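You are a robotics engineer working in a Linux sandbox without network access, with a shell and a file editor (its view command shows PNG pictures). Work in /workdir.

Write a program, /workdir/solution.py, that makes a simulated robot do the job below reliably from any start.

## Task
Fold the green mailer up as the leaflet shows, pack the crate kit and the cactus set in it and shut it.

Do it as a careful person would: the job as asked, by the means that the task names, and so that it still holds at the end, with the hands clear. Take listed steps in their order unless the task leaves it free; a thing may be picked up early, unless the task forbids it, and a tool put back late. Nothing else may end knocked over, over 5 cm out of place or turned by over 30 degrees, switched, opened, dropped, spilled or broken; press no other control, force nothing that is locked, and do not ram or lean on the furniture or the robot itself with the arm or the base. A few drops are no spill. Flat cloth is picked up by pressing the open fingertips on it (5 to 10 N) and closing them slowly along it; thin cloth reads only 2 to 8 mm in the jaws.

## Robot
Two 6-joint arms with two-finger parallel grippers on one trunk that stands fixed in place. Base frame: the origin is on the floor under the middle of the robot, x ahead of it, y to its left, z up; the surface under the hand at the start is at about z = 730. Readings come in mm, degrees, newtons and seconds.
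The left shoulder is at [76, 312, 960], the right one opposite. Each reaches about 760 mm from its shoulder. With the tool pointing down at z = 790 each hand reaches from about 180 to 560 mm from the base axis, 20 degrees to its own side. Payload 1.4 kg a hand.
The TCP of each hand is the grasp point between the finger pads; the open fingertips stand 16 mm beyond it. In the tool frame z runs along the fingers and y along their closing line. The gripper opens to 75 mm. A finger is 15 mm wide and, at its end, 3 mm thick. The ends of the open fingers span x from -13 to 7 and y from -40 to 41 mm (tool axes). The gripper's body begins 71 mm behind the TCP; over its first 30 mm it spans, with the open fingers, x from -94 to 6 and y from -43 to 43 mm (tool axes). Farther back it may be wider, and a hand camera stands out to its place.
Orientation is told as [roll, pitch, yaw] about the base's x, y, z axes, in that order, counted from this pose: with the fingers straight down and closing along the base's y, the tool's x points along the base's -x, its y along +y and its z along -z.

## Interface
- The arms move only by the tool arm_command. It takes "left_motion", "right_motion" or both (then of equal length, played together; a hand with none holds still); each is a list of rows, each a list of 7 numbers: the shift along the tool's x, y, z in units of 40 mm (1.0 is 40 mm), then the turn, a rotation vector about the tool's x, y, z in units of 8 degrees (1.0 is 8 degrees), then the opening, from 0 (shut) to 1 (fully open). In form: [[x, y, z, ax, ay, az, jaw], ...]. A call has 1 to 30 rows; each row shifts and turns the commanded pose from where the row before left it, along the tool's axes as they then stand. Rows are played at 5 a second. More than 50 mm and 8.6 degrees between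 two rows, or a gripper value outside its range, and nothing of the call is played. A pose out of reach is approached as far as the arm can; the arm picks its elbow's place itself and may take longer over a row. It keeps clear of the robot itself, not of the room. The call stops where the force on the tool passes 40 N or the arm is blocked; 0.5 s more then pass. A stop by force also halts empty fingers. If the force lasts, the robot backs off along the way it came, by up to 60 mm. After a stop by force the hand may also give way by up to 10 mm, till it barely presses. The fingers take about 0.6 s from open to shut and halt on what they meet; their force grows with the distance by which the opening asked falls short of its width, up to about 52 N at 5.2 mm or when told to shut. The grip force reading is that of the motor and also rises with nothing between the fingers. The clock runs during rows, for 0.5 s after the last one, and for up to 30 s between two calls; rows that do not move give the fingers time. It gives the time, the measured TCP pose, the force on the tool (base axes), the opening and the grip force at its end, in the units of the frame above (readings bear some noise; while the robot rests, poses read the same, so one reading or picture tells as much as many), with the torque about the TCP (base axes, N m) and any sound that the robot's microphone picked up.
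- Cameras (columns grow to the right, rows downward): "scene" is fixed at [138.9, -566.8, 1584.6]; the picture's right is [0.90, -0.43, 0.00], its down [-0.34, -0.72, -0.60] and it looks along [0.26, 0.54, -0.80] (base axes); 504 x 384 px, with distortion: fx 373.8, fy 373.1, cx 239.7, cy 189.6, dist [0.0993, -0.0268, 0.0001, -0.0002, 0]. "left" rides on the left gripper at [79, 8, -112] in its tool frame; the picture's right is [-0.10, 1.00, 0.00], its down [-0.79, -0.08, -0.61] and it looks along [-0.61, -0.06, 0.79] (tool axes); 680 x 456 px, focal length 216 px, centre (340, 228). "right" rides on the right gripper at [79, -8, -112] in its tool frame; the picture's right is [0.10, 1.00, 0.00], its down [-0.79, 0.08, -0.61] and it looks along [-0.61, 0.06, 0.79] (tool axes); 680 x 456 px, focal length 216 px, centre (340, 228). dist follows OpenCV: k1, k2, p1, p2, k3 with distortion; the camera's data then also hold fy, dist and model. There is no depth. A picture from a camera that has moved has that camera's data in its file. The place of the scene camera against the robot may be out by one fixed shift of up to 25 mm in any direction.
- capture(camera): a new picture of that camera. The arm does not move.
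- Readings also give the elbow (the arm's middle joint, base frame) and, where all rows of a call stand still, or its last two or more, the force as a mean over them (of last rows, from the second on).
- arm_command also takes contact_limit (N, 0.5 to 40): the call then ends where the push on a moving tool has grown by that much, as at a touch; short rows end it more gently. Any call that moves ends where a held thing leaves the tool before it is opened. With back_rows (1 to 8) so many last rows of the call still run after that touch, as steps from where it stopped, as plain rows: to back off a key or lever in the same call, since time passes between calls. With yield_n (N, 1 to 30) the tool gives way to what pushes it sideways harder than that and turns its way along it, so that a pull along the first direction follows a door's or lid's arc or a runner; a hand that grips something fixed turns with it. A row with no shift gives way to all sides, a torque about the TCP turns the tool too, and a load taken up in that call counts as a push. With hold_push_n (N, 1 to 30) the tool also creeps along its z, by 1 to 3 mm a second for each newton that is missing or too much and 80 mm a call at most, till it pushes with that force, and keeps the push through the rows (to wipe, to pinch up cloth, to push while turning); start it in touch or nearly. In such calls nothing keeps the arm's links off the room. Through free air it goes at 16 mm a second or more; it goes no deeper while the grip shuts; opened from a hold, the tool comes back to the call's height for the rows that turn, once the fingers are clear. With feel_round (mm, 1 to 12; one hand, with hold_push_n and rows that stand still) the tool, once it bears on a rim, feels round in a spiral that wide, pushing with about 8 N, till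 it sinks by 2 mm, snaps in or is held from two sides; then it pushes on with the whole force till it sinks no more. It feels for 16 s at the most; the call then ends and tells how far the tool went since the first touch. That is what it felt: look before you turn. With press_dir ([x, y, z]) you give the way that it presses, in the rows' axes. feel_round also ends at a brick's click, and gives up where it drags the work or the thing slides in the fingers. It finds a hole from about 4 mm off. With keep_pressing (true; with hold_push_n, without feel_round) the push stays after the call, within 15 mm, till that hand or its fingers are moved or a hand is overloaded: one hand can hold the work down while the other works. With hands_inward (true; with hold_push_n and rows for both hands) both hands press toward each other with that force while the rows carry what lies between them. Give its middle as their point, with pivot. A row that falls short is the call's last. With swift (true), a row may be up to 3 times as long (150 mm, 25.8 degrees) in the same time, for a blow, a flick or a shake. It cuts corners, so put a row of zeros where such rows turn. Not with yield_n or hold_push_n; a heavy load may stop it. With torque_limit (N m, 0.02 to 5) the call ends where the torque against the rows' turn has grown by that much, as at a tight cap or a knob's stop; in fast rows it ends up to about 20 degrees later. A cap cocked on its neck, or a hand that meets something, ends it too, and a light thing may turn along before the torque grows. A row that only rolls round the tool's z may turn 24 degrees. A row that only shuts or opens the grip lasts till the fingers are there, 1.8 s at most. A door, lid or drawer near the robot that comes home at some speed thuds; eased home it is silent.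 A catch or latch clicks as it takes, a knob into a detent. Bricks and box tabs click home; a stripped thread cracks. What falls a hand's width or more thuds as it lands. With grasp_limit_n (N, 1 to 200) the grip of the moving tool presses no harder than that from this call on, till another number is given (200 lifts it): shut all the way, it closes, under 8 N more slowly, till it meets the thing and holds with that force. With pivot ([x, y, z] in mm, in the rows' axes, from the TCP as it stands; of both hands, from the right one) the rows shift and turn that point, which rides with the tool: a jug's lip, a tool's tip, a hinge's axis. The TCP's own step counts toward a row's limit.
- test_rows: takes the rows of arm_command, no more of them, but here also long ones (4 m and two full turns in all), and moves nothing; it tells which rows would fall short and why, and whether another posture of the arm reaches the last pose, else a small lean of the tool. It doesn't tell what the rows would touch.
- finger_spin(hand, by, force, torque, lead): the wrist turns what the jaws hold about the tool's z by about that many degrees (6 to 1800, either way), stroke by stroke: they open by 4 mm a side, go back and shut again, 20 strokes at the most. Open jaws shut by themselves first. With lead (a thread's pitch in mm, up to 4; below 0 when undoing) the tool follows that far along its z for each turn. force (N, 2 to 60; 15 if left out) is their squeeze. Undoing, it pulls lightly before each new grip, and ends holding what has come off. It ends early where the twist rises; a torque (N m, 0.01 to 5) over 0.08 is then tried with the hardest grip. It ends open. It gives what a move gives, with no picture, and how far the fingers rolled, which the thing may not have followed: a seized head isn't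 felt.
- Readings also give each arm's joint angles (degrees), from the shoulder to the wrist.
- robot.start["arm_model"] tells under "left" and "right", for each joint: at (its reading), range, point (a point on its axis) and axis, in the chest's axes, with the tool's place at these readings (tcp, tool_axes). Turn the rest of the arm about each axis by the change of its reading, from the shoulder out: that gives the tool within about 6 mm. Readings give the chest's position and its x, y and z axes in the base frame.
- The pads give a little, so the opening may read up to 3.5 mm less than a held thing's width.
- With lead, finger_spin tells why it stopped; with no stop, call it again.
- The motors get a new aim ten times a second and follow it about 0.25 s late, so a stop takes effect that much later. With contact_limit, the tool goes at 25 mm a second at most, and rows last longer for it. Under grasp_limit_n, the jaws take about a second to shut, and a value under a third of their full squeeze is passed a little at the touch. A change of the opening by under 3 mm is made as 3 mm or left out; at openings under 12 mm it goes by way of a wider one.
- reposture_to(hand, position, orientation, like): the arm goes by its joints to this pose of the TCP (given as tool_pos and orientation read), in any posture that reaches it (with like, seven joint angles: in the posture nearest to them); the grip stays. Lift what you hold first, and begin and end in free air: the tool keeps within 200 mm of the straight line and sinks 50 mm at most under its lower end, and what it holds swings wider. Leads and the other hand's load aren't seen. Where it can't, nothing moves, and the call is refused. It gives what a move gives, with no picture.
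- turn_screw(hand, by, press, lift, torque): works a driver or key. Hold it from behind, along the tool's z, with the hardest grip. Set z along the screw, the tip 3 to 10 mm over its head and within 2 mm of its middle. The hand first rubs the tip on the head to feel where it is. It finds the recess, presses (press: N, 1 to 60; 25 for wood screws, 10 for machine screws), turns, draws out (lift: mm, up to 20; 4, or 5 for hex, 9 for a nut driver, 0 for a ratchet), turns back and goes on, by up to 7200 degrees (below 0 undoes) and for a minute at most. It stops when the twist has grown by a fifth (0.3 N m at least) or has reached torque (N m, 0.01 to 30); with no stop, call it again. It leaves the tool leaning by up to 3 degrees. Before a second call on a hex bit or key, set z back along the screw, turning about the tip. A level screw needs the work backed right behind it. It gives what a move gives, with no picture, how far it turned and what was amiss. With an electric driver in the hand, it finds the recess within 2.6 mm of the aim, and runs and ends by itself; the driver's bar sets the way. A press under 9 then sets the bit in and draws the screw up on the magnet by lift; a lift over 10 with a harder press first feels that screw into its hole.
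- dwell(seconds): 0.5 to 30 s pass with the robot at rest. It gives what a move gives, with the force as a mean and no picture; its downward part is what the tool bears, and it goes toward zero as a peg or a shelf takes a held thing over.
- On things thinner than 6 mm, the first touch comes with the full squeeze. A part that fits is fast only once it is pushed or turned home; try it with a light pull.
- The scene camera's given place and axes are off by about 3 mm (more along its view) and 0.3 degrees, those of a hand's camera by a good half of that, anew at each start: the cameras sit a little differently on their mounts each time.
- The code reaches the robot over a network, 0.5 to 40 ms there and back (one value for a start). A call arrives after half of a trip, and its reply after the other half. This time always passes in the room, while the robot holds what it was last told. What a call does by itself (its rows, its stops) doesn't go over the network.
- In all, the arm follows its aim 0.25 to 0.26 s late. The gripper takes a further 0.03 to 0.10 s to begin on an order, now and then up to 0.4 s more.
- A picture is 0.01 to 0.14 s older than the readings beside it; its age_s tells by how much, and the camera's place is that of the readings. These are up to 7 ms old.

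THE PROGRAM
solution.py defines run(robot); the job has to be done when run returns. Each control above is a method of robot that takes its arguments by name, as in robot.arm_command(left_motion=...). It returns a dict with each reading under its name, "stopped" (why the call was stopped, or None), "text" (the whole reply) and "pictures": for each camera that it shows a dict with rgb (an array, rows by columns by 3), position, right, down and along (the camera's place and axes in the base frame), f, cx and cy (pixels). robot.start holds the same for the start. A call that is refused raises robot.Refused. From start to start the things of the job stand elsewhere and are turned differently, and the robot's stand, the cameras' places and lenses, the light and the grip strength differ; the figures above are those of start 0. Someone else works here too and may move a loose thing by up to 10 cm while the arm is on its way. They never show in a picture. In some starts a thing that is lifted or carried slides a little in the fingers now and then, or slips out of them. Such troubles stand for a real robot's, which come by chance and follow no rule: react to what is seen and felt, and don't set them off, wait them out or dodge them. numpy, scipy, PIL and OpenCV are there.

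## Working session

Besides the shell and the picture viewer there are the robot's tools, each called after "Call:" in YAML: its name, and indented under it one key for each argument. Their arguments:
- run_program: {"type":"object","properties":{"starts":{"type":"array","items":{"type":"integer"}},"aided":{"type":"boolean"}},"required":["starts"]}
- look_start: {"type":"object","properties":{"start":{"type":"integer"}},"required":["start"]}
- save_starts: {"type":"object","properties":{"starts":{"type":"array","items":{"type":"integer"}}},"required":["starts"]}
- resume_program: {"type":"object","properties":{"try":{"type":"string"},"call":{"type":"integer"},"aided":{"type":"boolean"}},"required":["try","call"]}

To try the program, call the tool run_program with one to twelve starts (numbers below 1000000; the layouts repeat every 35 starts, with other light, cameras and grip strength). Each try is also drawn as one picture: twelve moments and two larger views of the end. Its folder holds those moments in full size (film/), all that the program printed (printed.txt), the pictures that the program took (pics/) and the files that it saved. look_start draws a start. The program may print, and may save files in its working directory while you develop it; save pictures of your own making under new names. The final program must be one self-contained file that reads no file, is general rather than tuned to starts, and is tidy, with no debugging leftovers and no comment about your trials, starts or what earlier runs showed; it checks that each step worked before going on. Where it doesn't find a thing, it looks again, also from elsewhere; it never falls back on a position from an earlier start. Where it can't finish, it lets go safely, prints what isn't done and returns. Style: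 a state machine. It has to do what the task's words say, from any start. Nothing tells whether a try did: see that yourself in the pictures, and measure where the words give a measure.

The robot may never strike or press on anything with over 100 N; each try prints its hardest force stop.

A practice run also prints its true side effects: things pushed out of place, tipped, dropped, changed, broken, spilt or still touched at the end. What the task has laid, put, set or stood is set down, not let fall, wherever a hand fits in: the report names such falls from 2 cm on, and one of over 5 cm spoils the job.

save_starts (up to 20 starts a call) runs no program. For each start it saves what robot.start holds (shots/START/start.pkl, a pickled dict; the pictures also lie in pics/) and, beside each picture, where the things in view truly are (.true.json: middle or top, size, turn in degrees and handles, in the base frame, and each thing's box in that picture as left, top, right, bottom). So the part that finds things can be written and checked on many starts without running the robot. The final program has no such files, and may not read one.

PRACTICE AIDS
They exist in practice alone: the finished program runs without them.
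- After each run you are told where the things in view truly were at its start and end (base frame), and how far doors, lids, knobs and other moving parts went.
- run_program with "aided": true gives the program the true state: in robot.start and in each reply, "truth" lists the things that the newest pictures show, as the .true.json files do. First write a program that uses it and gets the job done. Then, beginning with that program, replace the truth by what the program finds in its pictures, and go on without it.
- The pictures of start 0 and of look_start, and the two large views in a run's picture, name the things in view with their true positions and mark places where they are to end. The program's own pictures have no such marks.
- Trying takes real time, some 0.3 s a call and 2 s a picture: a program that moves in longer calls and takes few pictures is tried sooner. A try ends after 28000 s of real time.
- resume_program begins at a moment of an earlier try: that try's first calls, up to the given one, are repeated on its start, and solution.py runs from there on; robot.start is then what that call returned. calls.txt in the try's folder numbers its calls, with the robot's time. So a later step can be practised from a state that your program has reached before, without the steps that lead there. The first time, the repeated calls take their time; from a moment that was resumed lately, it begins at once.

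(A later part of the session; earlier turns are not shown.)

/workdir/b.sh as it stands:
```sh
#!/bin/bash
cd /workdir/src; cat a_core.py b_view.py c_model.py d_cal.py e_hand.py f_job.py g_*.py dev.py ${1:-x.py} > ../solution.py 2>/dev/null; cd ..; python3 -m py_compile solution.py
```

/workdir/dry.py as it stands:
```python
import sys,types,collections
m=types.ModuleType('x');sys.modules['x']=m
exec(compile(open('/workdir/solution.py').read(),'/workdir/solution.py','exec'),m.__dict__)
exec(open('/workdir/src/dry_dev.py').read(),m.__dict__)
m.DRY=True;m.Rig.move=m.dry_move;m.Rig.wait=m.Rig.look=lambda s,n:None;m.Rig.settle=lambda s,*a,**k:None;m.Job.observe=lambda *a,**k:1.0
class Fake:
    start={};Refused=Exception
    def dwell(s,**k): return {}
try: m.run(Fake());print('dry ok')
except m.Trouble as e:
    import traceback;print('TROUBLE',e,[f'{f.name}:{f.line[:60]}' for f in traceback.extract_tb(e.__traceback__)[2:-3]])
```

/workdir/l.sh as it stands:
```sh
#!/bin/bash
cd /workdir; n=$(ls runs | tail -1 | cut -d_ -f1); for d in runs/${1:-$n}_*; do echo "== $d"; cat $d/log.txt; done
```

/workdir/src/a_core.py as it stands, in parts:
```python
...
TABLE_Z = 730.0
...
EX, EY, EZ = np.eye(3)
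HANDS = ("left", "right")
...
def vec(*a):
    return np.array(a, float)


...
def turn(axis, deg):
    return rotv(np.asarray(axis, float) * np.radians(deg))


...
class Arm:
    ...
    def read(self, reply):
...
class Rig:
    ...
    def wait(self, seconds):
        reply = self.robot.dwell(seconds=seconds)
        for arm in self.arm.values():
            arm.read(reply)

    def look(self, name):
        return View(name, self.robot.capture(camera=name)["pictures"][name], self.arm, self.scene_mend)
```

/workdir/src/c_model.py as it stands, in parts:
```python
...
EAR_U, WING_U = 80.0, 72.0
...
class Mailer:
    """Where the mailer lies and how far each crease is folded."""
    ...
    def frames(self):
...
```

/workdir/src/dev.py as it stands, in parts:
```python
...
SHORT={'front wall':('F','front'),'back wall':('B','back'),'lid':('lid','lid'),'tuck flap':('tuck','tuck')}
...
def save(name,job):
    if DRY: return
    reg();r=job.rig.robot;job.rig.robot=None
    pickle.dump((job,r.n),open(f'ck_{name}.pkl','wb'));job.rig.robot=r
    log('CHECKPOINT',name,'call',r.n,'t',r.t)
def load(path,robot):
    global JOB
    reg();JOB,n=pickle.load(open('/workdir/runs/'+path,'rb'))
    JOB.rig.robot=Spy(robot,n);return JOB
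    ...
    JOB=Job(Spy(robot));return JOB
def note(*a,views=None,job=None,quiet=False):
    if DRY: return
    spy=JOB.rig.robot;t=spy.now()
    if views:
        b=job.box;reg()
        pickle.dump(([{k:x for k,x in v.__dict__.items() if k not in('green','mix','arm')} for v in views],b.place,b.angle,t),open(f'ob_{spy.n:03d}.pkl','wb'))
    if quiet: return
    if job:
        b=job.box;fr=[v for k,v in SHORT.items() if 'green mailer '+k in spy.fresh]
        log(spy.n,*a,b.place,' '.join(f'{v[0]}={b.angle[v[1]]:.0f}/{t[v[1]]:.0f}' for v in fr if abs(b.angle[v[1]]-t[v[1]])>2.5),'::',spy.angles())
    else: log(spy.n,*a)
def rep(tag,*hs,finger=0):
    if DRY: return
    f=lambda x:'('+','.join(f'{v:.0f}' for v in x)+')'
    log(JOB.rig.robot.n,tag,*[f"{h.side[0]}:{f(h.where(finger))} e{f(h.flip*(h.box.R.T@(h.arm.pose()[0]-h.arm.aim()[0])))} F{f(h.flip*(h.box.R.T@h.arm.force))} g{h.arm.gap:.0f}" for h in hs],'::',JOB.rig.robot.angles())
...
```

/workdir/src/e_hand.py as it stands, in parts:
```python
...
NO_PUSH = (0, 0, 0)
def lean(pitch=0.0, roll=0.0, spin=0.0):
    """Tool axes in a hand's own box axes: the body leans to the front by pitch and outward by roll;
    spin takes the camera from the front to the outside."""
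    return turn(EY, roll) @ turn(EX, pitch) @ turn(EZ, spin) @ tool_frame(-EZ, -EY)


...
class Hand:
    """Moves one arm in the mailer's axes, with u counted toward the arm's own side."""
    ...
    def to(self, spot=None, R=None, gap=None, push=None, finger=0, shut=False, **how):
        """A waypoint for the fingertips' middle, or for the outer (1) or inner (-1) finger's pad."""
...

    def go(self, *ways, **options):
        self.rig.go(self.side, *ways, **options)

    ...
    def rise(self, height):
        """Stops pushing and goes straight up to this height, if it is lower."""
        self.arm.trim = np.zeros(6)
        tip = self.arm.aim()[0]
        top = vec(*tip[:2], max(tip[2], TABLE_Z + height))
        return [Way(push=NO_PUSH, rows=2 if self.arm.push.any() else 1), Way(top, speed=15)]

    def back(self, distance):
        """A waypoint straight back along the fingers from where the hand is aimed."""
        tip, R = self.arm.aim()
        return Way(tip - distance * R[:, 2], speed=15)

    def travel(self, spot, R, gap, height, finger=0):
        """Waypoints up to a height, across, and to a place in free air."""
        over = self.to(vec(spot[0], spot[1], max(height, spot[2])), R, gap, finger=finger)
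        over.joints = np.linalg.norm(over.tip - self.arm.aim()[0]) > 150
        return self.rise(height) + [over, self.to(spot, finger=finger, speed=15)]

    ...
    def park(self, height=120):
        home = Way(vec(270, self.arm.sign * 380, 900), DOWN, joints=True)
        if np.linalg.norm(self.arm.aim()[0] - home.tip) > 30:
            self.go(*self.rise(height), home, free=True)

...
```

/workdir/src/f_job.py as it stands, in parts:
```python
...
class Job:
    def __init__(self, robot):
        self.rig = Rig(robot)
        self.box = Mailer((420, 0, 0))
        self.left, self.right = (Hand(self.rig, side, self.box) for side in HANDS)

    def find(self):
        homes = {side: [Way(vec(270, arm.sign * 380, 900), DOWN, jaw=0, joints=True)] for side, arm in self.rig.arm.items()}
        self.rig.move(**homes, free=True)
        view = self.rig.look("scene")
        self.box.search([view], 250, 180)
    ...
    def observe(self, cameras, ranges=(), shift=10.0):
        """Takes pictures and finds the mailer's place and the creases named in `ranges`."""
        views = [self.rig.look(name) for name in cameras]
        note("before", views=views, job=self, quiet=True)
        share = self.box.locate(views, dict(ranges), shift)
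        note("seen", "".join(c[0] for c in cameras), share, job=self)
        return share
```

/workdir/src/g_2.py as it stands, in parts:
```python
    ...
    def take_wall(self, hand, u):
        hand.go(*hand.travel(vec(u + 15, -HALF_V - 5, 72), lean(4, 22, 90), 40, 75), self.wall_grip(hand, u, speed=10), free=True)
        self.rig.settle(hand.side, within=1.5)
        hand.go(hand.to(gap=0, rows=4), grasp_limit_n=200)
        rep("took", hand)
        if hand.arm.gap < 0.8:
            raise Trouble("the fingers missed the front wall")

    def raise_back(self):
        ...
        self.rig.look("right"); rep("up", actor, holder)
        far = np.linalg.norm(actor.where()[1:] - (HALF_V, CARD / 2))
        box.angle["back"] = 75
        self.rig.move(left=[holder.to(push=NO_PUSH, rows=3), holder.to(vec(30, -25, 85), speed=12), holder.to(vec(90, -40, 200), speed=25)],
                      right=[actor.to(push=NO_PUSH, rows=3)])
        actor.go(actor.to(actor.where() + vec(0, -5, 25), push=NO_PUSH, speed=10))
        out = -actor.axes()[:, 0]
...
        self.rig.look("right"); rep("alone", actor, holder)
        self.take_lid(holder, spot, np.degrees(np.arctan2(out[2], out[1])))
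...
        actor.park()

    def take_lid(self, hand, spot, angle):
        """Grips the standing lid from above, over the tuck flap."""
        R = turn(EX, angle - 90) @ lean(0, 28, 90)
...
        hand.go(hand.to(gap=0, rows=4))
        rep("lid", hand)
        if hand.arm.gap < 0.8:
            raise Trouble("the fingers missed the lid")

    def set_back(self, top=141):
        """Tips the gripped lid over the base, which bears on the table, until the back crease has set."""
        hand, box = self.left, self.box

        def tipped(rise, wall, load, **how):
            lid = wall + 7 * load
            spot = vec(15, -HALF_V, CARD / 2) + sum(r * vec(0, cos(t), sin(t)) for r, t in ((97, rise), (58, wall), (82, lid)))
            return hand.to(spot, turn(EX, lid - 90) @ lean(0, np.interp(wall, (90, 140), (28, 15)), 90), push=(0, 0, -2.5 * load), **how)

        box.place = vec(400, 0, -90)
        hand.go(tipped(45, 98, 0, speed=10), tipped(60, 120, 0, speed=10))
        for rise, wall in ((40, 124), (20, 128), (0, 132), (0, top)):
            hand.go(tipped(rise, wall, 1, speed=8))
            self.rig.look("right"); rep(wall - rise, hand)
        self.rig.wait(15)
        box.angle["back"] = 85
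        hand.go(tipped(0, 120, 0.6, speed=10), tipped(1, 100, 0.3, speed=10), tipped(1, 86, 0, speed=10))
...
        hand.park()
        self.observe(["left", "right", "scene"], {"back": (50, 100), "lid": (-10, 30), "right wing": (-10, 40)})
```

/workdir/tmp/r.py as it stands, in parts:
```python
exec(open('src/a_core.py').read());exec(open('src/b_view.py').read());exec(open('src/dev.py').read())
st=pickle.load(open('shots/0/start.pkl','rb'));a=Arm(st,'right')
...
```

View /workdir/tmp/a.png

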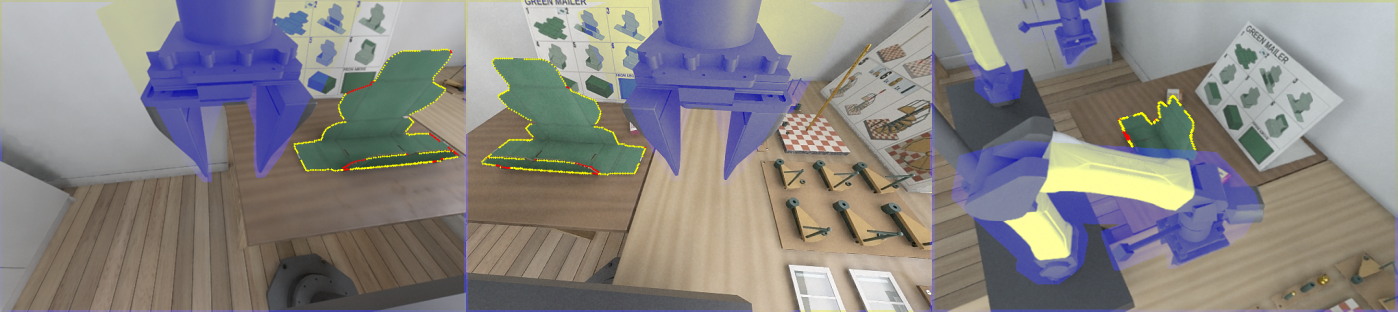

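```bash
cd /workdir && python3 - <<'E'
s=open('src/g_2.py').read()
s=s.replace("lean(0, 28, 90)","lean(0, 24, 90)").replace("lean(0, np.interp(wall, (90, 140), (28, 15)), 90)","lean(0, 24, 90)").replace("top=141","top=144")
s=s.replace('''            self.rig.look("right"); rep(wall - rise, hand)\n''','').replace('''        self.rig.wait(15)
        box.angle["back"] = 85''','''        self.rig.wait(15)
        self.rig.look("right"); rep("held", hand)
        box.angle["back"] = 85''')
s=s.replace('''        self.rig.look("right"); rep("alone", actor, holder)\n''','')
s=s.replace('{"back": (50, 100), "lid": (-10, 30), "right wing": (-10, 40)}','{"back": (50, 100), "lid": (-10, 30), "right wing": (-10, 40), "front": (70, 95)}')
open('src/g_2.py','w').write(s)
s=open('src/e_hand.py').read()
s=s.replace("    def go(self, *ways",'''    def on(self, name, u, v, off=0.0, angles=()):
        """A point `off` mm outside a panel's outer face, and the way into that face; u, v as on the flat blank."""
        R, p = Mailer((0, 0, 0), {**self.box.angle, **dict(angles)}).frames()[name]
        return self.flip * (R @ (self.flip * (u, v, -off)) + p - TABLE_Z * EZ), self.flip * R[:, 2]

    def go(self, *ways''',1)
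open('src/e_hand.py','w').write(s)
s=open('src/dev.py').read()
s=s.replace("def note(*a,views=None,job=None,quiet=False):","def note(*a,views=None,job=None,quiet=False,ranges=()):")
s=s.replace("""' '.join(f'{v[0]}={b.angle[v[1]]:.0f}/{t[v[1]]:.0f}' for v in fr if abs(b.angle[v[1]]-t[v[1]])>2.5)""","""' '.join(f'{v[0]}~{b.angle[v[1]]:.0f}' for v in SHORT.values() if v[1] in ranges or v in fr and abs(b.angle[v[1]]-t[v[1]])>4)""")
open('src/dev.py','w').write(s)
s=open('src/f_job.py').read()
s=s.replace("share, job=self)\n        return share","share, job=self, ranges=ranges)\n        return share")
s=s.replace("        self.left, self.right = (Hand(self.rig, side, self.box) for side in HANDS)\n","""        self.left, self.right = (Hand(self.rig, side, self.box) for side in HANDS)

    def pair(self, side):
        \"\"\"The hand on that side, and the other one.\"\"\"
        return (self.left, self.right) if side == "left" else (self.right, self.left)
""")
open('src/f_job.py','w').write(s)
open('src/g_3.py','w').write('''
    def let_go(self, hand):
        hand.go(hand.to(gap=36, push=NO_PUSH, rows=3), hand.back(55))
        hand.park(100)

    def fold_ears(self, side):
        actor, holder = self.pair(side)
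        self.take_wall(holder, 38)
        actor.go(*actor.travel(vec(190, 10, 90), lean(10, 30), 0, 110), free=True)
        holder.go(holder.to(push=(0, 0, -5), rows=2))
        self.observe([side], shift=4)
        for end in ("back", "front"):
            self.fold_ear(actor, end)
        self.let_go(holder)
        actor.go(*actor.travel(vec(170, -30, 100), lean(10, 25), 0, 100), free=True)
        self.observe([side], {side + " back ear": (0, 120), side + " front ear": (0, 120)}, 4)
        actor.park()

    def fold_ear(self, hand, end, top=153):
        """Pushes an ear round its crease with the shut fingers, and holds it until the crease has set."""
        name = "%s %s ear" % (hand.side, end)

        def contact(angle, load=0.0, shift=(0, 0, 0), **how):
            spot, inward = hand.on(name, EAR_U + 32, 72 if end == "back" else -72, 5, {name: angle})
            if end == "back":
                R = turn(EZ, np.interp(angle, (0, 90, 150), (-12, -30, -46))) @ lean(0, 52)
            else:
                R = lean(0, 44, 90)
            return hand.to(spot + shift, R, 0, load * inward, **how)

        first = self.box.angle[name] - 25
        away = vec(55, -12, 25) if end == "back" else vec(20, -5, 55)
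        hand.go(*hand.rise(70), contact(first, shift=away, speed=20), contact(first, speed=12))
        for t in (*np.arange(first + 35, top - 10, 25), top):
            self.box.angle[name] = t
            hand.go(contact(t, 1.5, speed=8))
        self.rig.wait(12)
        self.rig.look(hand.side); rep("held", hand)
        self.box.angle[name] = 90
        hand.go(*[contact(t, speed=10) for t in (125, 100, 70)], contact(70, shift=(40, 0, 30), speed=15))
''')
E
cat > src/x.py <<'E'
@guard
def run(robot):
    j=load('042_start0/ck_back.pkl',robot)
    j.fold_ears('right');j.fold_ears('left');save('ears',j)
E
./b.sh; python3 dry.py
```

```text
  tight ['right back ear/R12 -2'] ['fold_ears:self.fold_ear(actor, end)', 'fold_ear:hand.go(*[contact(t, speed=10) for t in ']
  tight ['right front ear/R15 -3'] ['fold_ears:self.fold_ear(actor, end)', 'fold_ear:hand.go(*[contact(t, speed=10) for t in ']
  tight ['front/R15 2'] ['fold_ears:self.take_wall(holder, 38)', 'take_wall:hand.go(hand.to(gap=0, rows=4), grasp_li']
  tight ['front/R15 2'] ['fold_ears:actor.go(*actor.travel(vec(190, 10, 90),']
  tight ['front/R15 2'] ['fold_ears:holder.go(holder.to(push=(0, 0, -5), row']
  tight ['front/R15 2'] ['fold_ears:self.fold_ear(actor, end)', 'fold_ear:hand.go(*hand.rise(70), contact(first, s']
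  tight ['front/R15 2'] ['fold_ears:self.fold_ear(actor, end)', 'fold_ear:hand.go(contact(t, 1.5, speed=8))']
  tight ['front/R15 2'] ['fold_ears:self.fold_ear(actor, end)', 'fold_ear:hand.go(contact(t, 1.5, speed=8))']
  tight ['front/R15 2'] ['fold_ears:self.fold_ear(actor, end)', 'fold_ear:hand.go(contact(t, 1.5, speed=8))']
  tight ['front/R15 2'] ['fold_ears:self.fold_ear(actor, end)', 'fold_ear:hand.go(contact(t, 1.5, speed=8))']
  tight ['front/R15 2'] ['fold_ears:self.fold_ear(actor, end)', 'fold_ear:hand.go(contact(t, 1.5, speed=8))']
  tight ['front/R15 2'] ['fold_ears:self.fold_ear(actor, end)', 'fold_ear:hand.go(contact(t, 1.5, speed=8))']
  tight ['front/R15 2'] ['fold_ears:self.fold_ear(actor, end)', 'fold_ear:hand.go(contact(t, 1.5, speed=8))']
  tight ['left back ear/L15 -4'] ['fold_ears:self.fold_ear(actor, end)', 'fold_ear:hand.go(*[contact(t, speed=10) for t in ']
  tight ['front/R15 2'] ['fold_ears:self.fold_ear(actor, end)', 'fold_ear:hand.go(*hand.rise(70), contact(first, s']
  tight ['front/R15 2'] ['fold_ears:self.fold_ear(actor, end)', 'fold_ear:hand.go(contact(t, 1.5, speed=8))']
  tight ['front/R15 2'] ['fold_ears:self.fold_ear(actor, end)', 'fold_ear:hand.go(contact(t, 1.5, speed=8))']
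  tight ['front/R15 2'] ['fold_ears:self.fold_ear(actor, end)', 'fold_ear:hand.go(contact(t, 1.5, speed=8))']
  tight ['front/R15 2'] ['fold_ears:self.fold_ear(actor, end)', 'fold_ear:hand.go(contact(t, 1.5, speed=8))']
  tight ['front/R15 2'] ['fold_ears:self.fold_ear(actor, end)', 'fold_ear:hand.go(contact(t, 1.5, speed=8))']
  tight ['front/R15 2'] ['fold_ears:self.fold_ear(actor, end)', 'fold_ear:hand.go(contact(t, 1.5, speed=8))']
  tight ['front/R15 2'] ['fold_ears:self.fold_ear(actor, end)', 'fold_ear:hand.go(contact(t, 1.5, speed=8))']
  tight ['left front ear/L12 -3'] ['fold_ears:self.fold_ear(actor, end)', 'fold_ear:hand.go(*[contact(t, speed=10) for t in ']
dry ok
```

```bash
cd /workdir && cat src/x.py && cat src/g_3.py && wc -l src/*.py && ./b.sh && ls runs 2>/dev/null | tail -3; ls | head -50
```

```text
@guard
def run(robot):
    j=load('042_start0/ck_back.pkl',robot)
    j.fold_ears('right');j.fold_ears('left');save('ears',j)

    def let_go(self, hand):
        hand.go(hand.to(gap=36, push=NO_PUSH, rows=3), hand.back(55))
        hand.park(100)

    def fold_ears(self, side):
        actor, holder = self.pair(side)
        self.take_wall(holder, 38)
        actor.go(*actor.travel(vec(190, 10, 90), lean(10, 30), 0, 110), free=True)
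        holder.go(holder.to(push=(0, 0, -5), rows=2))
        self.observe([side], shift=4)
        for end in ("back", "front"):
            self.fold_ear(actor, end)
        self.let_go(holder)
        actor.go(*actor.travel(vec(170, -30, 100), lean(10, 25), 0, 100), free=True)
        self.observe([side], {side + " back ear": (0, 120), side + " front ear": (0, 120)}, 4)
        actor.park()

    def fold_ear(self, hand, end, top=153):
        """Pushes an ear round its crease with the shut fingers, and holds it until the crease has set."""
        name = "%s %s ear" % (hand.side, end)

        def contact(angle, load=0.0, shift=(0, 0, 0), **how):
            spot, inward = hand.on(name, EAR_U + 32, 72 if end == "back" else -72, 5, {name: angle})
            if end == "back":
                R = turn(EZ, np.interp(angle, (0, 90, 150), (-12, -30, -46))) @ lean(0, 52)
            else:
                R = lean(0, 44, 90)
            return hand.to(spot + shift, R, 0, load * inward, **how)

        first = self.box.angle[name] - 25
        away = vec(55, -12, 25) if end == "back" else vec(20, -5, 55)
        hand.go(*hand.rise(70), contact(first, shift=away, speed=20), contact(first, speed=12))
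        for t in (*np.arange(first + 35, top - 10, 25), top):
            self.box.angle[name] = t
            hand.go(contact(t, 1.5, speed=8))
        self.rig.wait(12)
        self.rig.look(hand.side); rep("held", hand)
        self.box.angle[name] = 90
        hand.go(*[contact(t, speed=10) for t in (125, 100, 70)], contact(70, shift=(40, 0, 30), speed=15))
  351 src/a_core.py
   90 src/b_view.py
  248 src/c_model.py
   48 src/d_cal.py
   79 src/dev.py
   37 src/dry_dev.py
  129 src/e_hand.py
   77 src/f_job.py
   98 src/g_1.py
   78 src/g_2.py
   40 src/g_3.py
    4 src/x.py
 1279 total
040_start0
041_start0
042_start0
__pycache__
b.sh
build.sh
crop.py
dry.py
film.py
l.sh
old
pics
runs
shots
show.py
solution.py
src
start0
tmp
```

```bash
cd /workdir && cat src/e_hand.py src/g_2.py
```

```text
# ---------------------------------------------------------------- a hand at work on the mailer
OPEN = 75.0
NO_PUSH = (0, 0, 0)


def lean(pitch=0.0, roll=0.0, spin=0.0):
    """Tool axes in a hand's own box axes: the body leans to the front by pitch and outward by roll;
    spin takes the camera from the front to the outside."""
    return turn(EY, roll) @ turn(EX, pitch) @ turn(EZ, spin) @ tool_frame(-EZ, -EY)


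def heel(R):
    """How far a fingertip's lowest corner lies under its middle."""
    return 6.0 * abs(R[2, 0]) + 3.0 * abs(R[2, 1])


def bear(R, force):
    """A push on the table that leans a little the way the fingers point, which the wrist bears more stiffly."""
    return force * vec(0.4 * R[0, 2], 0.4 * R[1, 2], -1)


class Hand:
    """Moves one arm in the mailer's axes, with u counted toward the arm's own side."""

    def __init__(self, rig, side, box):
        self.rig, self.side, self.box = rig, side, box
        self.arm = rig.arm[side]
        self.flip = vec(SIGN[side], 1, 1)
        self.R, self.gap = lean(), OPEN

    def to(self, spot=None, R=None, gap=None, push=None, finger=0, shut=False, **how):
        """A waypoint for the fingertips' middle, or for the outer (1) or inner (-1) finger's pad."""
        self.R = self.R if R is None else R
        self.gap = self.gap if gap is None else gap
        way = Way(jaw=0.0 if shut else None if gap is None else min(1.0, gap / OPEN), **how)
        if spot is not None:
            way.tip = self.box.at(*(self.flip * (spot + self.R[:, 1] * finger * self.gap / 2)))
            way.R = self.box.R @ (self.flip[:, None] * self.R * vec(1, self.flip[0], 1))
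        if push is not None:
            way.push = np.r_[self.box.toward(*(self.flip * push)), -self.flip[0] * finger * self.gap / 2]
        return way

    def on(self, name, u, v, off=0.0, angles=()):
        """A point `off` mm outside a panel's outer face, and the way into that face; u, v as on the flat blank."""
        R, p = Mailer((0, 0, 0), {**self.box.angle, **dict(angles)}).frames()[name]
        return self.flip * (R @ (self.flip * (u, v, -off)) + p - TABLE_Z * EZ), self.flip * R[:, 2]

    def go(self, *ways, **options):
        self.rig.go(self.side, *ways, **options)

    def where(self, finger=0):
        tip, R = self.arm.pose()
        return self.flip * self.box.local(tip - R[:, 1] * self.flip[0] * finger * self.arm.gap / 2)

    def axes(self):
        """The tool's true axes, in the hand's own box axes."""
        return self.flip[:, None] * (self.box.R.T @ self.arm.pose()[1]) * vec(1, self.flip[0], 1)

    def trace(self, ways, step=2):
        """Follows waypoints under load, leaning harder where the tool stays behind."""
        arm = self.arm
        for k in range(0, len(ways), step):
            self.go(*ways[k:k + step])
            most = np.degrees(vec(3.0, 3.0, 3.0, 1.2, 1.0, 0.4) / GAIN)
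            arm.trim = np.clip(arm.trim + 0.6 * (arm.q_aim - arm.q), -most, most)

    def ease(self):
        """Stops pushing."""
        self.arm.trim = np.zeros(6)
        self.go(self.to(push=NO_PUSH, rows=2))

    def rise(self, height):
        """Stops pushing and goes straight up to this height, if it is lower."""
        self.arm.trim = np.zeros(6)
        tip = self.arm.aim()[0]
        top = vec(*tip[:2], max(tip[2], TABLE_Z + height))
        return [Way(push=NO_PUSH, rows=2 if self.arm.push.any() else 1), Way(top, speed=15)]

    def back(self, distance):
        """A waypoint straight back along the fingers from where the hand is aimed."""
        tip, R = self.arm.aim()
        return Way(tip - distance * R[:, 2], speed=15)

    def travel(self, spot, R, gap, height, finger=0):
        """Waypoints up to a height, across, and to a place in free air."""
        over = self.to(vec(spot[0], spot[1], max(height, spot[2])), R, gap, finger=finger)
        over.joints = np.linalg.norm(over.tip - self.arm.aim()[0]) > 150
        return self.rise(height) + [over, self.to(spot, finger=finger, speed=15)]

    def press(self, u, v, R, gap, force, height=40):
        """Presses the card on the table."""
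        w = CARD + heel(R)
        self.go(*self.travel(vec(u, v, w + 12), R, gap, height), self.to(vec(u, v, w), speed=5),
                self.to(push=bear(R, force), rows=3))

    def park(self, height=120):
        home = Way(vec(270, self.arm.sign * 380, 900), DOWN, joints=True)
        if np.linalg.norm(self.arm.aim()[0] - home.tip) > 30:
            self.go(*self.rise(height), home, free=True)

    def peel(self, crease, way, length, R, top, press):
        """Raises a flat flap: one finger stands by its crease, the other pinches its edge, and the hand rolls."""
        way, inset = vec(*way, 0), 9.0
        axis, span = np.cross(way, EZ), length + inset
        foot = 1 if R[:, 1] @ way > 0 else -1
        pivot = vec(*crease, CARD + heel(R)) - inset * way
        level = turn(axis, -1 - np.degrees(CARD / span)) @ R
        push = bear(R, press) - 0.3 * press * way
        self.go(*self.travel(pivot + 6 * EZ, level, span + 6, 40, foot), free=True)
        self.rig.settle(self.side)
        self.go(self.to(pivot, finger=foot, speed=4), self.to(push=bear(R, press), finger=0.6 * foot, rows=3))
        self.go(self.to(pivot, gap=span, finger=foot, shut=True), self.to(push=push, finger=0.6 * foot, rows=6),
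                grasp_limit_n=0.38 * press)
        rep("pinch %.1f" % self.rig.reply[self.side + "_grasp_force"], self, finger=foot)
        ways = []
        for angle in np.linspace(0, top, 7):
            chord = vec(inset + length * cos(angle), length * sin(angle))
            rolled = turn(axis, np.degrees(np.arctan2(*chord[::-1]))) @ level
            ways.append(self.to(pivot + EZ * 2 * sin(angle), rolled, np.hypot(*chord), push, foot, shut=True, speed=10))
        self.go(*ways)
        rep("rolled", self, finger=foot)
        held = self.arm.gap > span - 16
        if held:
            self.rig.wait(4)
        self.go(self.to(push=bear(R, press), finger=foot, gap=min(OPEN, span + 8)), self.to(rows=3), self.to(push=NO_PUSH, rows=3),
                self.to(pivot + 45 * EZ, turn(axis, 0.5 * top) @ R, finger=foot, speed=15), grasp_limit_n=200)
        return held

    def wall_grip(self, hand, u, tip=0.0, shift=(0, 0, 0), **how):
        """A waypoint for fingers on both faces of the front wall, which leans out by `tip` more than at rest."""
        slant = 90 - self.box.angle["front"] + tip
        return hand.to(vec(u, -HALF_V - 28 * sin(slant), CARD / 2 + 28 * cos(slant)) + shift,
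                       turn(EX, slant) @ lean(0, 22, 90), **how)

    def take_wall(self, hand, u):
        hand.go(*hand.travel(vec(u + 15, -HALF_V - 5, 72), lean(4, 22, 90), 40, 75), self.wall_grip(hand, u, speed=10), free=True)
        self.rig.settle(hand.side, within=1.5)
        hand.go(hand.to(gap=0, rows=4), grasp_limit_n=200)
        rep("took", hand)
        if hand.arm.gap < 0.8:
            raise Trouble("the fingers missed the front wall")

    def raise_back(self):
        actor, holder, box = self.right, self.left, self.box

        def fork(rise, angle, u=72, shift=(0, 0, 0), **how):
            out, share = vec(0, cos(angle), sin(angle)), angle / 90
            hinge = vec(u, -HALF_V, CARD / 2) + 2 * HALF_V * vec(0, cos(rise), sin(rise))
            return actor.to(hinge + 115 * out + shift, tool_frame(-vec(1, -0.2 + 0.1 * share, 0.12 + 0.22 * share), -out), **how)

        up, R = vec(0, -15, 70), lean(30)
        actor.park()
        self.take_wall(holder, 25)
        holder.go(self.wall_grip(holder, 25, 0, (0, 0, 15), speed=8), self.wall_grip(holder, 25, 29, up, speed=10))
        actor.go(*actor.rise(110), fork(0, 0, 175, up + vec(0, -20, 14), gap=OPEN, joints=True), fork(0, 0, 72, up, speed=15))
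        actor.go(actor.to(gap=0, rows=4), grasp_limit_n=200)
        self.rig.move(left=[self.wall_grip(holder, 25, 17, rows=8)], right=[fork(16, 16, rows=8)])
        holder.go(holder.to(gap=36, rows=3), self.wall_grip(holder, 40, 17, (0, -10, 45), speed=12),
                  holder.to(vec(20, -25, 80), R, OPEN, speed=15), holder.to(vec(20, -3, 24), speed=12))
        self.rig.move(left=[holder.to(vec(20, -3, CARD + heel(R)), rows=6), holder.to(push=bear(R, 18), rows=3)],
                      right=[fork(0, 31, push=(0, -0.8, 1.4), rows=6), actor.to(rows=3)])
        actor.go(*[fork(0, t, shift=5 * vec(0, -sin(t), cos(t)), gap=20, push=1.8 * vec(0, -sin(t), cos(t)), speed=10)
                   for t in (45, 60, 75, 88)])
        actor.go(actor.to(gap=0, rows=4))
        self.rig.look("right"); rep("up", actor, holder)
        far = np.linalg.norm(actor.where()[1:] - (HALF_V, CARD / 2))
        box.angle["back"] = 75
        self.rig.move(left=[holder.to(push=NO_PUSH, rows=3), holder.to(vec(30, -25, 85), speed=12), holder.to(vec(90, -40, 200), speed=25)],
                      right=[actor.to(push=NO_PUSH, rows=3)])
        actor.go(actor.to(actor.where() + vec(0, -5, 25), push=NO_PUSH, speed=10))
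        out = -actor.axes()[:, 0]
        spot = (actor.where() + (140 - far) * unit(out * (0, 1, 1))) * (0, 1, 1) + 15 * EX
        self.take_lid(holder, spot, np.degrees(np.arctan2(out[2], out[1])))
        actor.go(actor.to(gap=45, push=NO_PUSH, rows=3), actor.back(90))
        actor.park()

    def take_lid(self, hand, spot, angle):
        """Grips the standing lid from above, over the tuck flap."""
        R = turn(EX, angle - 90) @ lean(0, 24, 90)
        hand.go(*hand.travel(spot - 90 * R[:, 2], R, OPEN, 200), hand.to(spot, speed=15), free=True)
        hand.go(hand.to(gap=0, rows=4))
        rep("lid", hand)
        if hand.arm.gap < 0.8:
            raise Trouble("the fingers missed the lid")

    def set_back(self, top=144):
        """Tips the gripped lid over the base, which bears on the table, until the back crease has set."""
        hand, box = self.left, self.box

        def tipped(rise, wall, load, **how):
            lid = wall + 7 * load
            spot = vec(15, -HALF_V, CARD / 2) + sum(r * vec(0, cos(t), sin(t)) for r, t in ((97, rise), (58, wall), (82, lid)))
            return hand.to(spot, turn(EX, lid - 90) @ lean(0, 24, 90), push=(0, 0, -2.5 * load), **how)

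        box.place = vec(400, 0, -90)
        hand.go(tipped(45, 98, 0, speed=10), tipped(60, 120, 0, speed=10))
        for rise, wall in ((40, 124), (20, 128), (0, 132), (0, top)):
            hand.go(tipped(rise, wall, 1, speed=8))
        self.rig.wait(15)
        self.rig.look("right"); rep("held", hand)
        box.angle["back"] = 85
        hand.go(tipped(0, 120, 0.6, speed=10), tipped(1, 100, 0.3, speed=10), tipped(1, 86, 0, speed=10))
        hand.go(hand.to(gap=50, rows=3), hand.back(85))
        hand.park()
        self.observe(["left", "right", "scene"], {"back": (50, 100), "lid": (-10, 30), "right wing": (-10, 40), "front": (70, 95)})
```

Call:
resume_program:
  try: "042_start0"
  call: 112
  aided: true

```text
start 0: the program ran to its end; ended at 412 s after 67 calls; force stops 0; side effects: none; picture: runs/043_start0/film.png
truly, at the start (base frame, mm): green mailer middle [398.0, 28.0, 731.0], turned -102.0 degrees; crate kit middle [585.0, 206.0, 738.0], turned -118.0 degrees; green mailer inside top [402.0, 27.0, 733.0], turned -102.0 degrees; cactus set middle [526.0, -179.0, 738.0], turned -158.0 degrees; stair tread middle [271.0, -570.0, 772.0], turned -180.0 degrees; stair tread middle [368.0, -570.0, 772.0], turned -180.0 degrees; newel post middle [470.0, -542.0, 769.0], turned 180.0 degrees; glazed roof panel middle [118.0, -560.0, 738.0], turned 180.0 degrees; stair tread middle [271.0, -662.0, 772.0], turned -180.0 degrees; stair tread middle [368.0, -662.0, 772.0], turned -180.0 degrees; pole sleeve middle [520.0, -542.0, 763.0], turned 180.0 degrees; green mailer left inner wall middle [434.0, 200.0, 731.0], turned to -0.0 degrees (shut 90.0, open 0.0); tiled stair base middle [520.0, -675.0, 839.0], turned 180.0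 degrees; green mailer right inner wall middle [363.0, -145.0, 731.0], turned to -0.0 degrees (shut 90.0, open 0.0); green mailer left wall top middle [428.0, 169.0, 731.0], turned to -0.0 degrees (shut 90.0, open 0.0); green mailer right wall top middle [369.0, -114.0, 731.0], turned to -0.0 degrees (shut 90.0, open 0.0)
truly, at the end (base frame, mm): green mailer middle [418.0, -16.0, 731.0], turned -90.0 degrees; crate kit middle [585.0, 206.0, 738.0], turned -118.0 degrees; green mailer inside top [422.0, -16.0, 733.0], turned -90.0 degrees; cactus set middle [526.0, -179.0, 738.0], turned -158.0 degrees; stair tread middle [271.0, -570.0, 772.0], turned -180.0 degrees; stair tread middle [368.0, -570.0, 772.0], turned -180.0 degrees; glazed roof panel middle [118.0, -560.0, 738.0], turned 180.0 degrees; newel post middle [470.0, -542.0, 769.0], turned 180.0 degrees; green mailer right inner wall middle [417.0, -192.0, 734.0], turned to 1.0 degrees (shut 90.0, open 0.0); green mailer left inner wall middle [420.0, 160.0, 732.0], turned to 0.2 degrees (shut 90.0, open 0.0); stair tread middle [271.0, -662.0, 772.0], turned -180.0 degrees; green mailer right wall top middle [417.0, -161.0, 732.0], turned to 0.9 degrees (shut 90.0, open 0.0); green mailer left wall top middle [420.0, 129.0, 732.0], turned to 0.3 degrees (shut 90.0, open 0.0); stair tread middle [368.0, -662.0, 772.0], turned -180.0 degrees; pole sleeve middle [520.0, -542.0, 763.0], turned 180.0 degrees; green mailer right outer wall middle [417.0, -128.0, 732.0], turned to 0.8 degrees (shut 90.0, open 0.0)
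truly, parts that move: green mailer left inner wall turns from 90 (shut) to 0 (open) degrees: -0 at the start, -0 to 0.2 on the way, 0.2 at the end; green mailer right inner wall turns from 90 (shut) to 0 (open) degrees: -0 at the start, -0 to 1.2 on the way, 1 at the end; green mailer left wall top turns from 90 (shut) to 0 (open) degrees: -0 at the start, -0 to 0.3 on the way, 0.3 at the end; green mailer right wall top turns from 90 (shut) to 0 (open) degrees: -0 at the start, -0.1 to 1.1 on the way, 0.9 at the end; green mailer right front ear turns from 90 (shut) to 0 (open) degrees: -8.1 at the start, -8.1 to 155 on the way, 92.5 at the end; green mailer front wall turns from 90 (shut) to 0 (open) degrees: 85.5 at the start, 56.4 to 92 on the way, 85.5 at the end; green mailer left front ear turns from 90 (shut) to 0 (open) degrees: -8.1 at the start, -8.1 to 159.7 on the way, 95.4 at the end; green mailer left outer wall turns from 90 (shut) to 0 (open) degrees: 0 at the start, -0.8 to 2.4 on the way, 0 at the end
```

```bash
cd /workdir && ./l.sh
```

```text
== runs/043_start0
117 took l:(39,-48,30) e(-1,1,0) F(-0,-1,0) g2 :: F=86 B=80 Lfe=-8 Rfe=-6 |409,-19,-91
120 seen r 0.79 [411.2  -8.4 -88.8] Lfe~0 Rfe~0 :: Rw=4 |409,-18,-91
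130 held r:(73,52,31) e(19,19,2) F(5,1,1) g0 :: F=87 B=88 Rbe=58 |405,-11,-88
141 held r:(53,-34,25) e(-2,-4,-1) F(1,2,-0) g0 :: F=86 B=79 Rfe=155 Rbe=33 |412,-12,-89
146 seen r 0.80 [411.3  -2.2 -87. ] Lfe~0 Rfe~99 Rbe~34 :: Rfe=93 |411,-12,-89
149 took r:(40,-48,29) e(-1,2,-0) F(1,-2,1) g2 ::  |415,-12,-89
152 seen l 0.66 [416.3  -1.  -86.8] Lfe~0 Rfe~99 ::  |415,-12,-89
162 held l:(75,56,31) e(20,24,3) F(6,1,3) g0 :: B=90 Lbe=58 |417,-18,-91
173 held l:(55,-35,22) e(0,-5,-3) F(0,2,-0) g0 :: B=81 Lfe=160 Lbe=32 |418,-16,-91
178 seen l 0.94 [418.7  -3.7 -88.4] Lfe~95 Lbe~33 Rfe~99 :: Lfe=95 |418,-16,-90
CHECKPOINT ears call 179 t 411.90
```

```bash
cd /workdir && ls runs/043_start0/pics | grep png; cat crop.py; cat src/c_model.py | head -110
```

```text
145_scene.png
153_right.png
165_right.png
177_right.png
182_right.png
189_left.png
200_left.png
212_left.png
217_left.png
#!/usr/bin/env python3
"""crop.py RUN indices (0=first, -1=last).. : zoomed scene crops (or hand pictures) -> tmp/a.png"""
import sys,glob,cv2,numpy as np,os,json
run=sorted(glob.glob('/workdir/runs/'+sys.argv[1]+'*'))[-1];ims=[]
for n in sys.argv[2:]:
    f=sorted(glob.glob(run+'/pics/*.png'),key=lambda f:int(os.path.basename(f).split('_')[0]))[int(n)];im=cv2.imread(f)
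    if 'scene' in f:
        c=json.load(open(f[:-3]+'json'));d=np.array([390,0,790])-c['position'];z=d@c['along']
        x,y=int(c['cx']+c['f']*(d@c['right'])/z),int(c['cy']+c['f']*(d@c['down'])/z);k=int(c['f']/z*210)
        im=cv2.resize(cv2.getRectSubPix(im,(2*k,2*k),(x,y)),(400,400),interpolation=cv2.INTER_CUBIC)
    else: im=cv2.resize(im[::-1,::-1],(596,400),interpolation=cv2.INTER_AREA)
    im=(255*(im/255.)**.7).astype(np.uint8);cv2.putText(im,n,(5,18),0,0.6,(0,255,255),2);ims.append(im)
cv2.imwrite('/workdir/tmp/a.png',np.hstack(ims))


# ---------------------------------------------------------------- the mailer
# Box axes: u along the long side, v toward the lid, w up; the origin lies under the middle of the base.
CARD = 3.0
HALF_U, HALF_V = 83.2, 48.6  # the base's creases
EAR_U, WING_U = 80.0, 72.0
TOP_U, INNER_U, END_U = 141.3, 148.1, 204.5
FRONT_V, LID_V, TUCK_V, TIP_V = 106.0, 106.7, 200.3, 252.4
SIGN = {"left": -1, "right": 1}
SURE, LIKELY = 0.68, 0.5  # shares of the outline that fit a picture
OTHER = {"left": "right", "right": "left"}


def mirrored(half, flip):
    return half + [(u * flip[0], v * flip[1]) for u, v in half[::-1]]


def cut_pattern():
    """Each panel's parent, the way it lies from its crease, the crease's distance, and its outline."""
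    tuck = [(67.5, TUCK_V), (67.5, 232.4), (64.8, 242.4), (57.5, 249.7), (47.5, TIP_V)]
    ear = [(EAR_U, 51.5), (120.5, 51.5), (124.8, 55.5), (124.8, 88), (99.5, 103), (EAR_U, 104)]
    wing = [(WING_U, 108.7), (82, 111), (92, 116.4), (100, 122.7), (109.5, 133), (121.2, 149), (121.2, 176.7),
            (WING_U, 194)]
    panels = {
        "base": (None, (0, 0), 0, mirrored([(HALF_U, -HALF_V), (HALF_U, HALF_V)], (-1, 1))),
        "front": ("base", (0, -1), HALF_V, mirrored([(EAR_U, -HALF_V), (EAR_U, -FRONT_V)], (-1, 1))),
        "back": ("base", (0, 1), HALF_V, mirrored([(EAR_U, HALF_V), (EAR_U, LID_V)], (-1, 1))),
        "lid": ("back", (0, 1), LID_V, mirrored([(WING_U, LID_V), (WING_U, TUCK_V)], (-1, 1))),
        "tuck": ("lid", (0, 1), TUCK_V, mirrored(tuck, (-1, 1))),
    }
    for side, s in SIGN.items():
        for name, parent, crease, outline in (
                ("front ear", "front", EAR_U, [(u, -v) for u, v in ear]),
                ("back ear", "back", EAR_U, ear),
                ("wing", "lid", WING_U, wing),
                ("outer", "base", HALF_U, mirrored([(HALF_U, 49.8), (TOP_U, 49.8)], (1, -1))),
                ("top", side + " outer", TOP_U, mirrored([(TOP_U, 45.9), (INNER_U, 45.5)], (1, -1))),
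                ("inner", side + " top", INNER_U, mirrored([(INNER_U, 45.5), (END_U, 42.6)], (1, -1)))):
            panels[side + " " + name] = (parent, (s, 0), crease, [(s * u, v) for u, v in outline])
    return panels


class Panel:
    """One flat piece of the blank, in the axes of the unfolded blank."""

    def __init__(self, name, parent, way, crease, outline):
        self.name, self.parent = name, parent
        self.way = vec(*way, 0)
        self.hinge, self.axis = self.way * crease + EZ * CARD / 2, np.cross(self.way, EZ)
        self.corners = np.array(outline, float)
        self.sides = np.roll(self.corners, -1, 0) - self.corners
        self.normals = np.array([unit([d[1], -d[0]]) for d in self.sides])
        self.normals *= np.sign(self.normals[0] @ (self.corners[0] - self.corners.mean(0)))
        self.offsets = (self.normals * self.corners).sum(1)

    def holds(self, uv):
        return (uv @ self.normals.T < self.offsets).all(-1)

    def rim(self, panels):
        """Points along the outline, their outward normals, and whether the card is cut there."""
        rows = []
        for a, d, n in zip(self.corners, self.sides, self.normals):
            count = max(1, int(np.linalg.norm(d) / 4))
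            rows += [[*(a + d * (k + 0.5) / count), 0, *n, 0] for k in range(count)]
        points, normals = np.array(rows)[:, :3], np.array(rows)[:, 3:]
        cut = ~np.any([p.holds((points + 0.8 * normals)[:, :2]) for p in panels], axis=0)
        plain = ~cut | (np.abs(points[:, :2]).min(1) > 12)  # all but the thumb notch and the tabs
        return points[plain], normals[plain], cut[plain]


PANELS = {name: Panel(name, *data) for name, data in cut_pattern().items()}
RIMS = {name: panel.rim(PANELS.values()) for name, panel in PANELS.items()}


def lineage(name):
    return [name] + lineage(PANELS[name].parent) if PANELS[name].parent else []


class Mailer:
    """Where the mailer lies and how far each crease is folded."""

    def __init__(self, place, angles=None):
        self.place = np.array(place, float)
        self.angle = dict(angles or {name: 0.0 for name in PANELS})

    @property
    def R(self):
        return turn(EZ, self.place[2])

    def at(self, *uvw):
        return vec(*self.place[:2], TABLE_Z) + self.R @ vec(*uvw)

    def toward(self, *uvw):
        return self.R @ vec(*uvw)

    def local(self, point):
        return (point - self.at(0, 0, 0)) @ self.R

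    def frames(self):
        out = {"base": (self.R, self.at(0, 0, 0))}
        for name, panel in PANELS.items():
            if panel.parent:
                R, p = out[panel.parent]
                fold = turn(panel.axis, self.angle[name])
                out[name] = R @ fold, p + R @ (panel.hinge - fold @ panel.hinge)
        return out

    def depth(self, frames, origin, rays, levels):
        """How far along each ray the first panel is met."""
```

```bash
cd /workdir && ./crop.py 043 2 4
```

```text
(no output)
```

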